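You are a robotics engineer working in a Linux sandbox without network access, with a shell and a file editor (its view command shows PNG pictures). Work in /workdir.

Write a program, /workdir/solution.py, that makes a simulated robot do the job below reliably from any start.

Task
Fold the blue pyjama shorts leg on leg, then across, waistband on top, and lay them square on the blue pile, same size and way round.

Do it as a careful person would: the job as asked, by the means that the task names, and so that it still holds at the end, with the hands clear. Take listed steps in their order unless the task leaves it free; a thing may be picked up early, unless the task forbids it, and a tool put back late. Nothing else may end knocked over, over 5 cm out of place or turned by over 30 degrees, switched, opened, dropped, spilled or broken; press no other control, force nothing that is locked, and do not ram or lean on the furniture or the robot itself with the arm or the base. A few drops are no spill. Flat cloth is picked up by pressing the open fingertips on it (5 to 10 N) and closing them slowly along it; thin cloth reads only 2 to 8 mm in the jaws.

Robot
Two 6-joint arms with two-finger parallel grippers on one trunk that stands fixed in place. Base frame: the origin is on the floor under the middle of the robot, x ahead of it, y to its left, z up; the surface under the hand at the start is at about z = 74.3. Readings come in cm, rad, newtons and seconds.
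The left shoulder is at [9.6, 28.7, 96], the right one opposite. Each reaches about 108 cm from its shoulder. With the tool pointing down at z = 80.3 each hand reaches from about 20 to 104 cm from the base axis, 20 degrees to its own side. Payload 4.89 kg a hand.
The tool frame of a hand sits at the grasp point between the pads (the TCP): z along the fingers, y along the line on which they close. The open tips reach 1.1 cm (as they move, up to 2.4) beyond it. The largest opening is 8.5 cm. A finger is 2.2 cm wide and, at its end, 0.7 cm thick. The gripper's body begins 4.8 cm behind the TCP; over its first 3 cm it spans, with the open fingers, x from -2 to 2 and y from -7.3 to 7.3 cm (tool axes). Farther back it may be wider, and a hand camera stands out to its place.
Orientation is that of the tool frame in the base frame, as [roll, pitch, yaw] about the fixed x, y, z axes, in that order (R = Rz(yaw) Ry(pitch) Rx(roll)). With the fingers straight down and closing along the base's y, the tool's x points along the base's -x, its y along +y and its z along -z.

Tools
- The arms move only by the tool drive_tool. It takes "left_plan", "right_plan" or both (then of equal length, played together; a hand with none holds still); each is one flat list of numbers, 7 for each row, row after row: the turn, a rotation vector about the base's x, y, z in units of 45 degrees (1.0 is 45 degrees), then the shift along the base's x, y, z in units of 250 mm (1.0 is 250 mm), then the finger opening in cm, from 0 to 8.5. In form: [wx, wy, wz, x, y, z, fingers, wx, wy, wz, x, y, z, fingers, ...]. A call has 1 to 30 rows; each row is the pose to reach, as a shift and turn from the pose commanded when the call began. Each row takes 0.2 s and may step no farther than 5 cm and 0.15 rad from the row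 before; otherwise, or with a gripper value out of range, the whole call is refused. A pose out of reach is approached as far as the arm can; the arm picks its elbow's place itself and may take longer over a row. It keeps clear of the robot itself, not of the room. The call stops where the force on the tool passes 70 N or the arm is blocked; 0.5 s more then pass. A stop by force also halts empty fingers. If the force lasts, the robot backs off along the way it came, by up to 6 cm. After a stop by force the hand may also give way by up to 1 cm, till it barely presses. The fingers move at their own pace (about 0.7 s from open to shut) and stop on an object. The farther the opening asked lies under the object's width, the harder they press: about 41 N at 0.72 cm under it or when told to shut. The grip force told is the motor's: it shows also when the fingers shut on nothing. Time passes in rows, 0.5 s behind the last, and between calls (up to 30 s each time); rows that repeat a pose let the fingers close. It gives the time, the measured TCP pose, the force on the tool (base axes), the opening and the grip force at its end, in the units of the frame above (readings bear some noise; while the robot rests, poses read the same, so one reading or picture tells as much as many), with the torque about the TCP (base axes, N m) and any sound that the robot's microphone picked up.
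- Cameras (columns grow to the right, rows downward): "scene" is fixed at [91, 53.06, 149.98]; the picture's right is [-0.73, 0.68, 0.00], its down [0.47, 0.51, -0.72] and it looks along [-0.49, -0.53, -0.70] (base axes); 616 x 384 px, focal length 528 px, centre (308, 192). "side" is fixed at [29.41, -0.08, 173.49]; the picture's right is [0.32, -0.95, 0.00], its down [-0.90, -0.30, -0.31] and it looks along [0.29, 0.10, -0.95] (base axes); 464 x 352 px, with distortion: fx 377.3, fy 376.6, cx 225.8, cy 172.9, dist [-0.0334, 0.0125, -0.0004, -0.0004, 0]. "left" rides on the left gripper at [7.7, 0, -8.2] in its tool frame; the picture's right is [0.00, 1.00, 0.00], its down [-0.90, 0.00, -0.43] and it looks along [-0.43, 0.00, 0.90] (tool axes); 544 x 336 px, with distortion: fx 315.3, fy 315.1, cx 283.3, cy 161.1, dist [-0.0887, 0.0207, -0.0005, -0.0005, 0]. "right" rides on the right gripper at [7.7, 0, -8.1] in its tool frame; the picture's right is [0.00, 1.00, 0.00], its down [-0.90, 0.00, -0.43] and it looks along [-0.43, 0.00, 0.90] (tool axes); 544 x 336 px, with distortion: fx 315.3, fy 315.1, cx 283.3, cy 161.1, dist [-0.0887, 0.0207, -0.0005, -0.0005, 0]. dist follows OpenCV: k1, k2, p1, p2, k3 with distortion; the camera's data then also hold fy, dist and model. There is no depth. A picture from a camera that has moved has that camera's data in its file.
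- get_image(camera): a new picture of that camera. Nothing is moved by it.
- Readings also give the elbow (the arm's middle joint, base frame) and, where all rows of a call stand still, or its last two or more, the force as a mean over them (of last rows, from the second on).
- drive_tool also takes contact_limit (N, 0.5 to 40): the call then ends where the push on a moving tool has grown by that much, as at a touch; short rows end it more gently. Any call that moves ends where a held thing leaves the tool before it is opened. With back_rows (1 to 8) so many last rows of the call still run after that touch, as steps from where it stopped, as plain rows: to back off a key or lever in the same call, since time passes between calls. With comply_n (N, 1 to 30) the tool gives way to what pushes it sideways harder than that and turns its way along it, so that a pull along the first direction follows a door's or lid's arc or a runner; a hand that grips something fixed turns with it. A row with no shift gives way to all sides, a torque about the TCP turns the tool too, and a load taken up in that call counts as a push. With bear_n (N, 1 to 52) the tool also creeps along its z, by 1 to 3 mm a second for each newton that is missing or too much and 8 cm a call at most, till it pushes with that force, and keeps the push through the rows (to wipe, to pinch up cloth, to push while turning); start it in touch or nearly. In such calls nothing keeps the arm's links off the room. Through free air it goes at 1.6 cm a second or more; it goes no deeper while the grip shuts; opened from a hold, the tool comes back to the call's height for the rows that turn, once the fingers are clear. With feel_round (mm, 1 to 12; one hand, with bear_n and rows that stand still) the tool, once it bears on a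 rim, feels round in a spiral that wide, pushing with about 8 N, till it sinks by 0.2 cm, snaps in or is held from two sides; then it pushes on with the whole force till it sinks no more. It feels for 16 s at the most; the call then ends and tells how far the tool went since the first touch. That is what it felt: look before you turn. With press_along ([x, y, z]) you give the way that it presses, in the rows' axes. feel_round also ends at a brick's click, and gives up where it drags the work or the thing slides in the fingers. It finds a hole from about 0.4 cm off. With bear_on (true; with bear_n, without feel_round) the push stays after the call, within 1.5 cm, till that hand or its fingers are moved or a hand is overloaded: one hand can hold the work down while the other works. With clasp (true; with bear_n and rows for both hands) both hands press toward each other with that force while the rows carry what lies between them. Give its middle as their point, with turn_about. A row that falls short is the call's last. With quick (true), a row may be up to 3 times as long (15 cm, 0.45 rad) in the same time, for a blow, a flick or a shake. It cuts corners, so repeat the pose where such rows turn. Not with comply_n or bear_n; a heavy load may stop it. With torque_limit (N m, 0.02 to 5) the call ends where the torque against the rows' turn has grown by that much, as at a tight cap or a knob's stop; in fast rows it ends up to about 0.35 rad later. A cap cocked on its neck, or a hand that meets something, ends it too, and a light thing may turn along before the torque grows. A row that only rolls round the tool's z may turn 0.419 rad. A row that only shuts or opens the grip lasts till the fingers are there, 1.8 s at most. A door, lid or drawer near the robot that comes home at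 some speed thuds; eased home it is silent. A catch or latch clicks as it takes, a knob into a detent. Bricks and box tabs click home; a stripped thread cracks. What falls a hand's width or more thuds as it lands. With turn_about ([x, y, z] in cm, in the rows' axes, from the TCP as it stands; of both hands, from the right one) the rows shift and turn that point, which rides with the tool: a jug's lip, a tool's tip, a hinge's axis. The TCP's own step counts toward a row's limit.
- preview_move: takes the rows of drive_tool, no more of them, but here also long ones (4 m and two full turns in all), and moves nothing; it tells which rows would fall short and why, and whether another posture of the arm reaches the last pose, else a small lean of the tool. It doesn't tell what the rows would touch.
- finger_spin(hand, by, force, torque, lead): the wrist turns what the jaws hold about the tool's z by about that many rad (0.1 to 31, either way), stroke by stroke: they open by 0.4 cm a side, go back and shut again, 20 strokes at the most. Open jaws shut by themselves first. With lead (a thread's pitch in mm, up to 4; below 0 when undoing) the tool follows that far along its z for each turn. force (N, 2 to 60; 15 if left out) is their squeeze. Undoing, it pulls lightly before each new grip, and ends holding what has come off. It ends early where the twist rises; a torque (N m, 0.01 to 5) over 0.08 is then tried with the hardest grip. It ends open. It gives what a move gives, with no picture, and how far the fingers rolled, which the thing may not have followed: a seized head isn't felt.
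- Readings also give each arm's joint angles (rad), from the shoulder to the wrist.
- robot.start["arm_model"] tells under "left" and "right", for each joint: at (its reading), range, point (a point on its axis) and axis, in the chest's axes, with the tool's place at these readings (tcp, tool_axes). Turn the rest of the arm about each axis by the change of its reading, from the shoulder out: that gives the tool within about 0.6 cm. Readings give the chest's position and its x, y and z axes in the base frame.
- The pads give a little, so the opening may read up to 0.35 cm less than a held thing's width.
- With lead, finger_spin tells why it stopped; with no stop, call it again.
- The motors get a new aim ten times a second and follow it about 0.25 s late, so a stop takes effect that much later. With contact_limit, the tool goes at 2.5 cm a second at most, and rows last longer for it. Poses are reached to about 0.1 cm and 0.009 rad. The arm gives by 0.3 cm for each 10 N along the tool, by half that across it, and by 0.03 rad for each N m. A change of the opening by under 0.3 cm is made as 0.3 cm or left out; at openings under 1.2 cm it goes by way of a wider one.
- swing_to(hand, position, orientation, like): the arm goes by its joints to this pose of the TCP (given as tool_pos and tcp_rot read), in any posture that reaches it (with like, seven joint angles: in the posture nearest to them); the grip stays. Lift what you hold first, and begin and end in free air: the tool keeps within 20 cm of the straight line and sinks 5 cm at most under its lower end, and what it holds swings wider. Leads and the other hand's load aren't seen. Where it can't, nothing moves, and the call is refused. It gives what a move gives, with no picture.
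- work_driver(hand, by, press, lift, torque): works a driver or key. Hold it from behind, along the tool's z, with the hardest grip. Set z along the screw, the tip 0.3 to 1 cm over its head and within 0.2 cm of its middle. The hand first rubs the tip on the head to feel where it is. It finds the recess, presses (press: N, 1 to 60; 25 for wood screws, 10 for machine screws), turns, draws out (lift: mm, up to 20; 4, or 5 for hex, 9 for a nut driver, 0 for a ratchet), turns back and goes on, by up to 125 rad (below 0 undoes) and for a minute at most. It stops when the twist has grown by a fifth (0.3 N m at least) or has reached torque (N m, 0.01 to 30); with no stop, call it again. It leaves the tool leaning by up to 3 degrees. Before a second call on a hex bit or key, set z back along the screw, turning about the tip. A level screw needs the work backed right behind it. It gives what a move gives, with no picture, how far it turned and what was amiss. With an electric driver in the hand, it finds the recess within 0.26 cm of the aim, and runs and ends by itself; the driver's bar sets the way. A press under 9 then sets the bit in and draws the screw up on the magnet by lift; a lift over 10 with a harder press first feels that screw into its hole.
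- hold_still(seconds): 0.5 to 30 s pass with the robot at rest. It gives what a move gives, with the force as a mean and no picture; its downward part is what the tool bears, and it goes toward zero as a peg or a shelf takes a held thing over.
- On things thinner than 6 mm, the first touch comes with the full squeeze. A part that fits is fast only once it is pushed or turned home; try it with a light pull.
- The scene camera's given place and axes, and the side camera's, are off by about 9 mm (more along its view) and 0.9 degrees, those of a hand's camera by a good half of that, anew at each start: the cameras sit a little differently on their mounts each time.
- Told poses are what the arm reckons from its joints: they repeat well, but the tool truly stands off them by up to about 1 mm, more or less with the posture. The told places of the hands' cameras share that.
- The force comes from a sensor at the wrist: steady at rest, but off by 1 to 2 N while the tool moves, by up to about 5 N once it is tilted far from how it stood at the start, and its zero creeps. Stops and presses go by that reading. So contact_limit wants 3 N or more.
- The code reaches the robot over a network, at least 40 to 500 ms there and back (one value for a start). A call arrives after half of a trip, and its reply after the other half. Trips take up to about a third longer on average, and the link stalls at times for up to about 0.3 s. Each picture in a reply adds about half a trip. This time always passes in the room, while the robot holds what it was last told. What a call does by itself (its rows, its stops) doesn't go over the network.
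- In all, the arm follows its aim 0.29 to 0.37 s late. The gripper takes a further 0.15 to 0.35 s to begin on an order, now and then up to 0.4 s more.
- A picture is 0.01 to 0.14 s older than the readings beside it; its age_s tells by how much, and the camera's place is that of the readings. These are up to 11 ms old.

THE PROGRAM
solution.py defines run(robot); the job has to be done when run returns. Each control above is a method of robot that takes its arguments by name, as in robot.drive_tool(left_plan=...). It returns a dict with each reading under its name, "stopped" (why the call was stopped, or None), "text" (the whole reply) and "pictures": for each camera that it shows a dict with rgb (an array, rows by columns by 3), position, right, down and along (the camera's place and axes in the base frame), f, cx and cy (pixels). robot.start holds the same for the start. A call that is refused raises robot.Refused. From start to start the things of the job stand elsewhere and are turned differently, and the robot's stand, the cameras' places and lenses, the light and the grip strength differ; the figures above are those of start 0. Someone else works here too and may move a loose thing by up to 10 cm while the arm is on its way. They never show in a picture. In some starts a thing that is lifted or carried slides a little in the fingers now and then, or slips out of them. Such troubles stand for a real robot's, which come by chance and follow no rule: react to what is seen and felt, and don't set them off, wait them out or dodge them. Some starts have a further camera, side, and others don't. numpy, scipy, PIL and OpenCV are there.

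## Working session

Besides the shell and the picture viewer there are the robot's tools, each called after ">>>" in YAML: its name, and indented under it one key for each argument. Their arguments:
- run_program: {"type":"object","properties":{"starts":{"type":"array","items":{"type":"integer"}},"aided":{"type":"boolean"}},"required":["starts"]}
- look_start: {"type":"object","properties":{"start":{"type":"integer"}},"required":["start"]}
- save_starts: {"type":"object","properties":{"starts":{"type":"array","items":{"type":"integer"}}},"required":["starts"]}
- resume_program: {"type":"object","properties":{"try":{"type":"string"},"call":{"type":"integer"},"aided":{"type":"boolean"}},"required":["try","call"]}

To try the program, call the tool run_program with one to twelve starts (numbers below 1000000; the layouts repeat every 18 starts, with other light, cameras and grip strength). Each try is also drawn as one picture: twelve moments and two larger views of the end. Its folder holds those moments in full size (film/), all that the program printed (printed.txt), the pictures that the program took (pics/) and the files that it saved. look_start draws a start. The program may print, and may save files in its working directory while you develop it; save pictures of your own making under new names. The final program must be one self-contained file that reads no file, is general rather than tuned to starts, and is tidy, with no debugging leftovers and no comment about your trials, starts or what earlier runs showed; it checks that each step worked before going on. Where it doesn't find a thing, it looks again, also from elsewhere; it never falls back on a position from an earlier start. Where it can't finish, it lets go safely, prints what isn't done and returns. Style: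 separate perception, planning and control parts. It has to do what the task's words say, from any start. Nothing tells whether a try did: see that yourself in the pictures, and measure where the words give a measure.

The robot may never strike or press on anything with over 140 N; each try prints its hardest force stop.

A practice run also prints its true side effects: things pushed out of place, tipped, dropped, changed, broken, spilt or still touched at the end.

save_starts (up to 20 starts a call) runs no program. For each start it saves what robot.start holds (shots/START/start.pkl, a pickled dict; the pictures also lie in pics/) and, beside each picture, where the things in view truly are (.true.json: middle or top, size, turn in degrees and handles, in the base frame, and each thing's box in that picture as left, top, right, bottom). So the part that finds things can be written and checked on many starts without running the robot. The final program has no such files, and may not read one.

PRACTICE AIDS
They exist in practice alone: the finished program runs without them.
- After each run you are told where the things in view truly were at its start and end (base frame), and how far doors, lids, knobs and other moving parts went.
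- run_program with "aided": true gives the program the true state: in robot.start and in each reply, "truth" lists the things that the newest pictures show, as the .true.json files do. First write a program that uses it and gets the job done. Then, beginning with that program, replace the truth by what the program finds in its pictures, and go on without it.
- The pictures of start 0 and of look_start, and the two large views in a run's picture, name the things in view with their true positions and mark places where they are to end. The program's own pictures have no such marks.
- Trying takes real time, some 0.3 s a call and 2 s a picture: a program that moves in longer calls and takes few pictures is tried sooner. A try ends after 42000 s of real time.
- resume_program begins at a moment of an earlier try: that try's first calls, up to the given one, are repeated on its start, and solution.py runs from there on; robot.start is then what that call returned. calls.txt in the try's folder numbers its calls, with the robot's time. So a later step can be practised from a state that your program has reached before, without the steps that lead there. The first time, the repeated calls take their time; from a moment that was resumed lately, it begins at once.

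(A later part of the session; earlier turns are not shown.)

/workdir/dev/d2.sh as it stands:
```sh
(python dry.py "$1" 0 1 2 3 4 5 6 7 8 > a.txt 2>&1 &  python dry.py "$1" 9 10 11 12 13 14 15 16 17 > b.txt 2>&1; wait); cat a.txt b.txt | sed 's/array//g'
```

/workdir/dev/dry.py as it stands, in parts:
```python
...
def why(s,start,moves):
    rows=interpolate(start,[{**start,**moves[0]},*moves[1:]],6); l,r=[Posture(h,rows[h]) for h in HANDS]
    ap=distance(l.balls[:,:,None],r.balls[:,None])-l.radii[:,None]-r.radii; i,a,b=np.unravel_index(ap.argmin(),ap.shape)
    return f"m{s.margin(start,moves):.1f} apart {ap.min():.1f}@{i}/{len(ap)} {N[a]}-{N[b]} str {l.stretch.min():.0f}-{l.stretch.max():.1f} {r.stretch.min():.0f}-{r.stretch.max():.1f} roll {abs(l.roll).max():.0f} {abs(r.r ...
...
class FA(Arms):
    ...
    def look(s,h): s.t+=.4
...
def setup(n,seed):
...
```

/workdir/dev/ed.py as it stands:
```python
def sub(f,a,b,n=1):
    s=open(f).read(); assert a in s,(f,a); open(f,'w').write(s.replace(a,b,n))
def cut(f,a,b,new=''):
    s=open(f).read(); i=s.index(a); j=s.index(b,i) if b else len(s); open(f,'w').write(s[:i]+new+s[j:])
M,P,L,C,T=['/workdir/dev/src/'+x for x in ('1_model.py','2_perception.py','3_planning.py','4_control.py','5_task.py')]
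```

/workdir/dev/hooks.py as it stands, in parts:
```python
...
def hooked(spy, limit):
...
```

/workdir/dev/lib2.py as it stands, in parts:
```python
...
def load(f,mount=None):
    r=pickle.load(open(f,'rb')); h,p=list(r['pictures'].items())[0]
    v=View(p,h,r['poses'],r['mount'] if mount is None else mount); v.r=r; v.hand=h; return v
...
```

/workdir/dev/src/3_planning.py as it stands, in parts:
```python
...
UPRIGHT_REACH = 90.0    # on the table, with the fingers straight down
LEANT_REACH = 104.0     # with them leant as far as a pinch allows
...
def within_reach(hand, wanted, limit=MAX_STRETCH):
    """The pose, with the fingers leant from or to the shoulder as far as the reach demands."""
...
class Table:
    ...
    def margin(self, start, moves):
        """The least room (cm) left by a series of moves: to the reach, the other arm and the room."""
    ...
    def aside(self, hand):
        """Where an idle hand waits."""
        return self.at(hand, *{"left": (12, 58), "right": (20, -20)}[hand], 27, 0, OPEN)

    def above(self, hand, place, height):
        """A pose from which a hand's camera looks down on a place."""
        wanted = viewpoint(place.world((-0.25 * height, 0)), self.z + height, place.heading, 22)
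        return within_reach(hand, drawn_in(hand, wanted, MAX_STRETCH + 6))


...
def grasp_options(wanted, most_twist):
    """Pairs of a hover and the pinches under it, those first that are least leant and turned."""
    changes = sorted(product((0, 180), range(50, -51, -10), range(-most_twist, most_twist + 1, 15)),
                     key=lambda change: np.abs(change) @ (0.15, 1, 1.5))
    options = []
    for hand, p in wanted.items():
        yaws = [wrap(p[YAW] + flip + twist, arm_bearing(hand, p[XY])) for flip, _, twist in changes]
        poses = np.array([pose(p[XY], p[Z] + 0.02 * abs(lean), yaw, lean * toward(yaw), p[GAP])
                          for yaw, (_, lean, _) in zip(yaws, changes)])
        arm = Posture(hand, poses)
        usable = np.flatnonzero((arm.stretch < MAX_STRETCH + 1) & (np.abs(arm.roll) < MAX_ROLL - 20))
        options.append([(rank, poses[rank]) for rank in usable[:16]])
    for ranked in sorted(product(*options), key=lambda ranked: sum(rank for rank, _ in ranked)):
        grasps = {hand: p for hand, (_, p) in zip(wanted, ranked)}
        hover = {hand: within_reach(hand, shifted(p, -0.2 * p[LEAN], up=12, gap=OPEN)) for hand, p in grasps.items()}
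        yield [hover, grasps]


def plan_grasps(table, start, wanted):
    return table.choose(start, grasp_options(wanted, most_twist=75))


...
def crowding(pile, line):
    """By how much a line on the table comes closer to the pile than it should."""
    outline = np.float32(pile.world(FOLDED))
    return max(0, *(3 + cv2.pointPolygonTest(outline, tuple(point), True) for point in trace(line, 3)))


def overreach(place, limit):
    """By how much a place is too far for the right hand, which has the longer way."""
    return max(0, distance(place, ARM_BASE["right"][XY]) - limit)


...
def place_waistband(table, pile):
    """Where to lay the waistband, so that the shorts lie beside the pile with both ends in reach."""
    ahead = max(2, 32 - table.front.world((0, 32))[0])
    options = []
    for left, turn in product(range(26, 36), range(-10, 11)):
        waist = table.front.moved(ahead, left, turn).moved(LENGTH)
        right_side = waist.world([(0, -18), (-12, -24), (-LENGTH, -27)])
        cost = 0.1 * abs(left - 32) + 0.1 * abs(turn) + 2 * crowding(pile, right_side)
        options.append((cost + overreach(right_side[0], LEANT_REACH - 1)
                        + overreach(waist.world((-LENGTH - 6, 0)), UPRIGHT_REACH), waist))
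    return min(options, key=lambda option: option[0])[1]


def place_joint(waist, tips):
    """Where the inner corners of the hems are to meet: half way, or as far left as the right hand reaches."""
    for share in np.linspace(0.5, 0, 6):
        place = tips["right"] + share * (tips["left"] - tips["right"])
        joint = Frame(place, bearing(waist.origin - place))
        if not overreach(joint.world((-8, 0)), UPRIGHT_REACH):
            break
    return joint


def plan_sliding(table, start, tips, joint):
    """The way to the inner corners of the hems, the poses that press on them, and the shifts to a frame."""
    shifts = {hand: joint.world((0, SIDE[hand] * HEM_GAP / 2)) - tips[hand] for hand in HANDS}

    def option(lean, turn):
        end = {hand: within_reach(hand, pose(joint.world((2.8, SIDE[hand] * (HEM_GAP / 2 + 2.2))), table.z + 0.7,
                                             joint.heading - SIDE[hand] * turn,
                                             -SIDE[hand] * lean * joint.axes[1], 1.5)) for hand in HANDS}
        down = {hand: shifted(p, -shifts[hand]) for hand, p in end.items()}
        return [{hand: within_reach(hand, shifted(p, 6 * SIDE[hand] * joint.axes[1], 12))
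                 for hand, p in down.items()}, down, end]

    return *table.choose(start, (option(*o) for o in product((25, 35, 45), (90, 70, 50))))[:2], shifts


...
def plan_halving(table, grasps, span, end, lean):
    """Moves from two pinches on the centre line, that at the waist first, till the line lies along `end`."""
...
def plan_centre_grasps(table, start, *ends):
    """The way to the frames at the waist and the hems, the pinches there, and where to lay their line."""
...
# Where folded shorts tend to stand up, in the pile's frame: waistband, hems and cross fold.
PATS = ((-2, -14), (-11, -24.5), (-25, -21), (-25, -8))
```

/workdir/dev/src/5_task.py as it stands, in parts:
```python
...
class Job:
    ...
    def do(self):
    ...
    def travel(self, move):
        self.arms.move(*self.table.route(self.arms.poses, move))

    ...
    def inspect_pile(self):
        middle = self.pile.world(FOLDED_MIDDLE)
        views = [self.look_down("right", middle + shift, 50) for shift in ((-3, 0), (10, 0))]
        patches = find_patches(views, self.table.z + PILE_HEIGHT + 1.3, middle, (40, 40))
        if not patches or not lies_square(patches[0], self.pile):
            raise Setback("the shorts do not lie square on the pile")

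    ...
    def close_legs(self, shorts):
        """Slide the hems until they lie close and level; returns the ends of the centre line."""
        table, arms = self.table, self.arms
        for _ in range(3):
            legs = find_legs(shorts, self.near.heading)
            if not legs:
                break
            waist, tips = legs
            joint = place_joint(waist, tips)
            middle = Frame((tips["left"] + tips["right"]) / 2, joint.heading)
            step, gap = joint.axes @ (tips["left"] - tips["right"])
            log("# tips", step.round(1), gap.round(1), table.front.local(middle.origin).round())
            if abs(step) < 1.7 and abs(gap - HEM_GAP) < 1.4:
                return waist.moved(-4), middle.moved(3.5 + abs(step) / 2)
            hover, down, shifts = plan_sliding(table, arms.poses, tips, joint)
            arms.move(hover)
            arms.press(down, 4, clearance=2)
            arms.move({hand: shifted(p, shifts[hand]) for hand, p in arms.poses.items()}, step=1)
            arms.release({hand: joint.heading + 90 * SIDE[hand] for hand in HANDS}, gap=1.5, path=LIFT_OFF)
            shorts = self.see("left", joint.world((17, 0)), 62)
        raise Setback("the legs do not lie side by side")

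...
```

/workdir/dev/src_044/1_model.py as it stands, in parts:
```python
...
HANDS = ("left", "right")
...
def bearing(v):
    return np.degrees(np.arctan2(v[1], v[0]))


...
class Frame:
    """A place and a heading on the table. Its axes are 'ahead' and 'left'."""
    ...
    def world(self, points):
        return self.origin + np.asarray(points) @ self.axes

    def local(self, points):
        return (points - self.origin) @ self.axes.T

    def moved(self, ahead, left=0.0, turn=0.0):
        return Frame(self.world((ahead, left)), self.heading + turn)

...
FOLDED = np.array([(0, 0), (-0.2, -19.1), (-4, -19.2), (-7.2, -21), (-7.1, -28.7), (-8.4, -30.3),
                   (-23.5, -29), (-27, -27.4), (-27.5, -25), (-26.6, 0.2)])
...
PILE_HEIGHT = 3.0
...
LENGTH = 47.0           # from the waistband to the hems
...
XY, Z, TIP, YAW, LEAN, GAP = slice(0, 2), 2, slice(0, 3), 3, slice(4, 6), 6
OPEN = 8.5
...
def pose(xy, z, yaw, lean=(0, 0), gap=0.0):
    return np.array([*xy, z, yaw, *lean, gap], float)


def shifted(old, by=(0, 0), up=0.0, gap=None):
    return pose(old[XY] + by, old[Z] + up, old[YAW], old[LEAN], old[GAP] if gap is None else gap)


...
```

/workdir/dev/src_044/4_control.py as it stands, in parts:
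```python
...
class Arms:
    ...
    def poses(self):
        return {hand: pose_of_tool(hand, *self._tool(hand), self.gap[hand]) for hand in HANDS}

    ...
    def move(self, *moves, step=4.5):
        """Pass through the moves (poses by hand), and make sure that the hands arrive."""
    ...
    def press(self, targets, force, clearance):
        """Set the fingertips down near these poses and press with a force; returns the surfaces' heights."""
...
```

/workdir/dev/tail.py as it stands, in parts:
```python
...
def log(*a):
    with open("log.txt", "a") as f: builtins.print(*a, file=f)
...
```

View /workdir/dev/m.jpg

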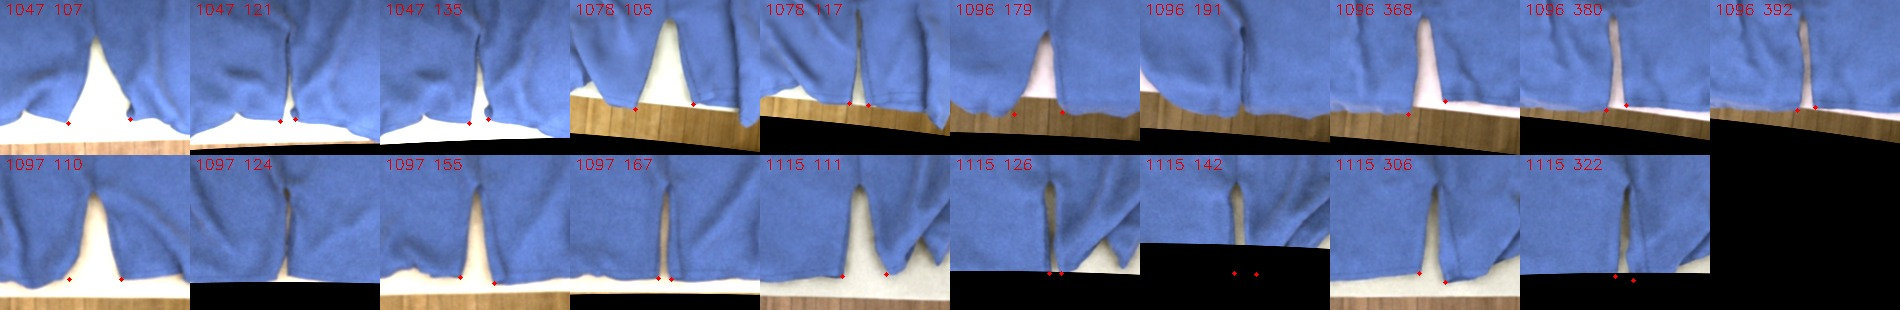

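```bash
cd /workdir/dev; cat > t32.py <<'E'
from dry import *
import lib2,dry; lib2.log=lambda *a:None
dry.rng=np.random.default_rng(0)
j,f=setup(16,0); T=j.table; start={h:T.aside(h) for h in HANDS}; start['left']=T.above('left',f.moved(18,30),62)
print(f,f.local(j.pile.world(FOLDED[[0,-1]])))
for left in (25,27,29,31):
  for wl in (25,27,30,33,38):
    hem=f.world((3,left)); w=f.world((48,wl)); h=bearing(w-hem)
    try:
        a,g,(end,lean)=plan_centre_grasps(T,start,Frame(w,h).moved(-4),Frame(hem,h).moved(3.5)); print(left,wl,[p[YAW:GAP].round() for p in g.values()],f.local(end.origin).round(),round(end.heading-f.heading),lean)
    except Setback as e:
        wanted={hand:pose(e.origin,T.z+.2,h,gap=OPEN) for hand,e in zip(HANDS,(Frame(w,h).moved(-4),Frame(hem,h).moved(3.5)))}
        O=list(grasp_options(wanted,15)); m=max(O,key=lambda m:T.margin(m[0],m)) if O else None
        print(left,wl,'FAIL',len(O),m and why(T,m[0],m))
        if m:
            for turn in (0,10,20):
                end=Frame(hem,h).moved(3.5,-2,turn).moved(20); mv=plan_halving(T,m[1],39,end,60); print('     ',turn,why(T,m[1],mv))
E
python t32.py
```

```text
Frame(origin=array([39.34, 13.25]), heading=-2.5) [[48.6  -5.49]
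 [22.62  0.25]]
25 25 [array([-2., 10., -0.]), array([-2.,  0., -0.])] [28. 27.] 0 60
25 27 [array([ 0., 10.,  0.]), array([0., 0., 0.])] [26. 24.] 3 60
25 30 [array([ 4., 10.,  1.]), array([4., 0., 0.])] [26. 26.] 6 60
25 33 [array([ 8., 10.,  1.]), array([8., 0., 0.])] [26. 27.] 10 60
25 38 [array([14., 10.,  2.]), array([14.,  0.,  0.])] [26. 29.] 16 60
27 25 [array([-20.,  19.,  -7.]), array([-5., 10., -1.])] [28. 28.] -3 60
27 27 [array([-18.,  19.,  -6.]), array([-2., 10., -0.])] [28. 25.] 0 60
27 30 [array([ 1., 20.,  0.]), array([ 1., 10.,  0.])] [26. 27.] 4 60
27 33 [array([ 5., 20.,  2.]), array([ 5., 10.,  1.])] [26. 28.] 8 60
27 38 [array([11., 29.,  6.]), array([11., 10.,  2.])] [26. 31.] 14 60
29 25 [array([-23.,  18.,  -8.]), array([ 7., 10.,  1.])] [29. 33.] -5 60
29 27 [array([-5., 20., -2.]), array([10., 10.,  2.])] [28. 34.] -3 60
29 30 [array([-1., 20., -0.]), array([14., 10.,  2.])] [27. 28.] 1 60
29 33 [array([ 3., 20.,  1.]), array([18., 10.,  3.])] [26. 29.] 5 60
29 38 [array([ 9., 20.,  3.]), array([24.,  9.,  4.])] [26. 32.] 11 60
31 25 FAIL 128 m-2.1 apart 0.9@0/4 upper-w2 str 50-56.1 78-80.0 roll 19 56 low 2.0
      0 m0.2 apart 3.2@27/30 fore-tool str 57-78.8 37-78.6 roll 53 72 low 5.3
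      10 m0.5 apart 3.5@28/31 upper-w2 str 57-78.8 45-78.9 roll 53 72 low 5.3
      20 m1.5 apart 4.5@30/32 upper-w1 str 57-78.9 52-78.7 roll 55 72 low 5.3
31 27 FAIL 128 m-2.2 apart 0.8@0/4 upper-w2 str 50-56.0 79-79.8 roll 17 53 low 2.0
      0 m0.5 apart 3.5@27/30 fore-tool str 57-78.9 40-78.8 roll 53 70 low 5.3
      10 m1.0 apart 4.0@28/30 upper-w2 str 57-78.7 48-78.8 roll 53 70 low 5.3
      20 m1.7 apart 4.7@30/32 upper-w1 str 57-79.0 55-78.9 roll 56 70 low 5.3
31 30 FAIL 160 m-2.2 apart 0.8@0/4 upper-w2 str 50-56.1 78-79.6 roll 15 49 low 2.0
      0 m0.7 apart 3.7@27/30 upper-w2 str 57-78.9 43-78.3 roll 53 66 low 5.3
      10 m1.1 apart 4.1@28/31 upper-w1 str 57-78.7 50-78.7 roll 54 66 low 5.3
      20 m2.2 apart 5.2@31/32 upper-tool str 57-78.9 58-78.3 roll 56 66 low 5.3
31 33 FAIL 192 m-2.1 apart 0.9@0/4 upper-w2 str 50-56.2 78-79.4 roll 13 45 low 2.0
      0 m0.7 apart 3.7@27/30 upper-w2 str 57-78.9 46-78.7 roll 53 63 low 5.3
      10 m1.7 apart 4.7@28/30 upper-w1 str 57-79.0 53-78.5 roll 55 63 low 5.3
      20 m2.4 apart 5.4@31/32 upper-tool str 57-79.0 61-78.7 roll 57 63 low 5.3
31 38 FAIL 208 m-1.9 apart 1.1@0/4 upper-w2 str 46-54.5 77-79.0 roll 9 38 low 0.2
      0 m1.2 apart 4.2@28/30 upper-w1 str 55-78.7 51-79.0 roll 54 56 low 3.3
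      10 m2.0 apart 5.0@31/32 upper-tool str 55-79.0 58-79.0 roll 56 56 low 3.3
      20 m2.6 apart 5.6@0/32 upper-tool str 55-78.7 66-78.6 roll 59 62 low 3.3
```

```bash
cd /workdir/dev; python - <<'E'
from ed import *
cut(L,"    for share in np.linspace(0.5, 0, 6):","def plan_sliding",'''    for share in np.linspace(0.5, 0, 6):
        joint = tips["right"] + share * (tips["left"] - tips["right"])
        if not overreach(joint, UPRIGHT_REACH):
            break
    return Frame(joint, bearing(waist.origin - joint))


''')
cut(L,"        waist = table.front.moved(ahead, left, turn).moved(LENGTH)","    return min(options",'''        hems = table.front.moved(ahead, left, turn)
        right_side = hems.world([(LENGTH, -18), (35, -24), (0, -27)])
        strain = overreach(right_side[0], LEANT_REACH - 1) + overreach(hems.origin, UPRIGHT_REACH)
        options.append((0.1 * abs(left - 32) + 0.1 * abs(turn) + 2 * crowding(pile, right_side) + strain, hems))
''')
sub(L,"    return min(options, key=lambda option: option[0])[1]\n","    return min(options, key=lambda option: option[0])[1].moved(LENGTH)\n")
sub(L,"product(range(26, 36), range(-10, 11))","product(range(24, 36), range(-10, 11))")
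sub(T,"joint.world((17, 0))","joint.world((12, 0))")
E
cat > t33.py <<'E'
from dry import *
import lib2,dry; lib2.log=lambda *a:None
dry.rng=np.random.default_rng(0)
j,f=setup(16,0); T=j.table
for left in (29,31,33,35):
    hem=f.world((3,left)); w=f.world((48,28)); h=bearing(w-hem)
    wanted={hand:pose(e.origin,T.z+.2,h,gap=OPEN) for hand,e in zip(HANDS,(Frame(w,h).moved(-4),Frame(hem,h).moved(3.5)))}
    O=list(grasp_options(wanted,15)); o=[]
    for up in (12,6,0):
        M=[[{k:within_reach(k,shifted(p,-up/60*p[LEAN],up=up)) for k,p in g.items()},g] for _,g in O]; o.append(max([round(T.margin(m[0],m),1) for m in M],default=None))
    print(left,o)
E
python t33.py; V=1 python dry.py 'range(8)' 16 | sed 's/array//g' | cut -c1-330
```

```text
29 [np.float64(0.6), np.float64(1.7), np.float64(3.2)]
31 [np.float64(-2.2), np.float64(0.1), np.float64(3.4)]
33 [np.float64(-7.0), np.float64(-1.5), np.float64(2.5)]
35 [None, None, None]
16 0 ok [54. 20.] -14 W [49. 27.] -2 lay1 [[-16, 0, 0], [-16, 19, -6]] lay0 sli0 ('left', 3, 60) (([ 4. , -3.1]),) 227 W [49. 27.] -2 lay1 lay16 [[-16, 0, 0], [-16, 19, -6]] lay0 sli0 ('left', 3, 60) (([ 4. , -3.1]),)
16 1 ok [58. 20.] -14 W [49. 27.] -3 lay1 [[-16, 0, 0], [-1, 30, 0]] lay0 sli0 ('left', 2, 60) (([ 4. , -3.1]),) 223 W [49. 27.] -3 lay1 lay19 [[-15, 0, 0], [-15, 29, -8]] lay0 sli0 ('left', 0, 60) (([ 4. , -3.1]),)
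16 2 FAIL the arms have no room for the next move [54. 20.] -14 W [49. 27.] -3 lay1 [[-16, 0, 0], [-16, 29, -8]] lay0 sli0 ('left', 13, 60) (([ 4. , -3.1]),) 233 W [49. 27.] -3 ['spread', 'untangle', 'take_far_corners', 'take_trailing_end'] none
16 3 ok [57. 20.] -14 W [49. 26.] -4 lay0 [[-16, 0, 0], [-1, 30, 0]] lay0 sli0 ('left', 9, 60) (([ 4. , -3.1]),) 226 W [49. 26.] -4 lay0 lay0 [[-9, 0, 0], [6, 30, 3]] lay0 sli0 ('left', 9, 60) (([ 4. , -3.1]),)
16 4 ok [54. 20.] -14 W [49. 27.] -2 lay1 [[-16, 0, 0], [-16, 19, -6]] lay0 sli0 ('left', 2, 60) (([ 4. , -3.1]),) 225 W [49. 27.] -2 lay1 lay1 [[-16, 0, 0], [-16, 10, -3]] lay0 sli0 ('left', 3, 60) (([ 4. , -3.1]),)
16 5 FAIL the arms have no room for the next move [58. 20.] -14 W [49. 27.] -3 lay1 [[-18, 0, 0], [-3, 30, -2]] lay0 sli0 ('left', 2, 60) (([ 4. , -3.1]),) 231 W [49. 27.] -3 ['spread', 'untangle', 'take_far_corners', 'take_trailing_end'] none
16 6 ok [54. 20.] -14 W [49. 27.] -2 lay1 [[-17, 0, 0], [-17, 29, -9]] lay0 sli0 ('left', 3, 60) (([ 4. , -3.1]),) 227 W [49. 27.] -2 lay1 lay16 [[-20, 0, 0], [-20, 28, -10]] lay0 sli0 ('left', 4, 60) (([ 4. , -3.1]),)
16 7 ok [55. 20.] -14 W [49. 25.] -6 lay0 [[-13, 0, 0], [-13, 29, -7]] lay0 sli0 ('left', 9, 60) (([ 4. , -3.1]),) 231 W [49. 25.] -6 lay0 lay0 [[-16, 0, 0], [-1, 30, -1]] lay0 sli0 ('left', 13, 60) (([ 4. , -3.1]),)
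```

```bash
cd /workdir/dev; python - <<'E'
from ed import *
cut(L,"    for ranked in sorted(product(*options)","def plan_grasps",'''    pairings = sorted(product(*options), key=lambda ranked: sum(rank for rank, _ in ranked))
    for up, ranked in product((12, 5), pairings):
        grasps = {hand: p for hand, (_, p) in zip(wanted, ranked)}
        yield [{hand: within_reach(hand, shifted(p, -up * np.radians(p[LEAN]), up, OPEN))
                for hand, p in grasps.items()}, grasps]


''')
sub(L,"PATS = ((-2, -14), (-11, -24.5), (-25, -21), (-25, -8))","PATS = ((-2.5, -5), (-2, -14), (-11, -24.5), (-25, -21), (-25, -8))")
import pickle,glob
r=pickle.load(open(sorted(glob.glob('/workdir/runs/039_start1034/r*_end.pkl'))[-1],'rb'))
for t in r['truth']: print(t)
E
cat > e22.py <<'E'
def go(spy):
    j = hooked(spy, 520); arms = j.arms
    def tell(what):
        spy.tag, before = "pat", spy.tag; arms.look("right"); spy.tag = before; t = spy.truth
        log("#", what, round(t["top_z"] - j.table.z, 1), *t["size"][:2])
    def pats():
        table = j.table
        j.travel({"left": table.aside("left")}); tell("P0")
        for n, (spot, gap) in enumerate([(p, 6) for p in PATS] + [((-2.5, -15.2), 1.3), ((-25, -24.5), 6), ((-25, -5), 6), ((-13, -5), 6)]):
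            with suppress(Setback):
                wanted = {"right": pose(j.pile.world(spot), table.z + PILE_HEIGHT + 0.7, j.pile.heading, gap=gap)}
                hover, pat = plan_grasps(table, arms.poses, wanted)
                arms.move(hover)
                arms.press(pat, 7, clearance=2.4)
            arms.move({"right": shifted(arms.poses["right"], up=5)}); tell(f"P{n+1}")
            if n == 4:
                with suppress(Setback): j.inspect_pile()
    j.pat_flat = pats
    j.do()
    log("# DONE")
E
timeout 400 bash d2.sh '[1,3]' | cut -c1-200 | grep -v "ok .*)$"
```

```text
{'name': 'blue pyjama shorts', 'centre': [74.3, -34.2, 78.2], 'corners': [[66.7, -51.1, 78.0], [84.9, -47.2, 80.3], [86.6, -18.6, 78.6], [60.2, -23.8, 78.6]], 'top_z': 80.7, 'own_corners': [[84.3, -48.0, 79.2], [83.1, -47.6, 77.5], [89.0, -35.3, 80.1], [90.6, -34.6, 77.9]], 'lies_open': 0.31, 'neck': [86.6, -18.6, 78.6]}
{'name': 'folded pyjama shorts', 'centre': [76.3, -35.8, 76.5], 'size': [31.7, 27.8, 1.6], 'yaw': -78.0, 'tilt': 0, 'foot_top_z': [75.7, 77.3]}
{'name': 'folded pyjama shorts', 'centre': [74.4, -36.0, 74.9], 'size': [31.7, 27.8, 1.6], 'yaw': -80.0, 'tilt': 0, 'foot_top_z': [73.8, 75.9]}
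```

```bash
cd /workdir/dev; cat e22.py; echo ------; cat e16.py; echo ------; cat off.py; wc -l src/*.py
```

```text
def go(spy):
    j = hooked(spy, 520); arms = j.arms
    def tell(what):
        spy.tag, before = "pat", spy.tag; arms.look("right"); spy.tag = before; t = spy.truth
        log("#", what, round(t["top_z"] - j.table.z, 1), *t["size"][:2])
    def pats():
        table = j.table
        j.travel({"left": table.aside("left")}); tell("P0")
        for n, (spot, gap) in enumerate([(p, 6) for p in PATS] + [((-2.5, -15.2), 1.3), ((-25, -24.5), 6), ((-25, -5), 6), ((-13, -5), 6)]):
            with suppress(Setback):
                wanted = {"right": pose(j.pile.world(spot), table.z + PILE_HEIGHT + 0.7, j.pile.heading, gap=gap)}
                hover, pat = plan_grasps(table, arms.poses, wanted)
                arms.move(hover)
                arms.press(pat, 7, clearance=2.4)
            arms.move({"right": shifted(arms.poses["right"], up=5)}); tell(f"P{n+1}")
            if n == 4:
                with suppress(Setback): j.inspect_pile()
    j.pat_flat = pats
    j.do()
    log("# DONE")
------
def go(spy):
    j = hooked(spy, 480)
    j.do()
    log("# DONE", spy.truth and round(spy.truth["top_z"] - j.table.z, 1))
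------
# off.py runs: offsets of the outer hem corners and waist corners in the halved state
from lib2 import *
for run in sys.argv[1].split(','):
  for d in sorted(glob.glob(f'/workdir/runs/{run}_*')):
    s=d.split('start')[1]; last=-9; out=[]
    for f in files(run,s,'left_halve'):
        n=int(os.path.basename(f)[1:4])
        if n-last==2: last=n; continue
        last=n; r=pickle.load(open(f,'rb'))
        for t in r.get('truth') or []:
            if 'own_corners' in t:
                c=np.array(t['own_corners'])[:,:2]; out.append(f'{distance(c[0],c[1]):.1f}/{distance(c[2],c[3]):.1f}')
    print(f'{run}:{s}',*out,end='  ')
  print()
  172 src/1_model.py
  361 src/2_perception.py
  383 src/3_planning.py
  144 src/4_control.py
  376 src/5_task.py
   11 src/6_run.py
 1447 total
```

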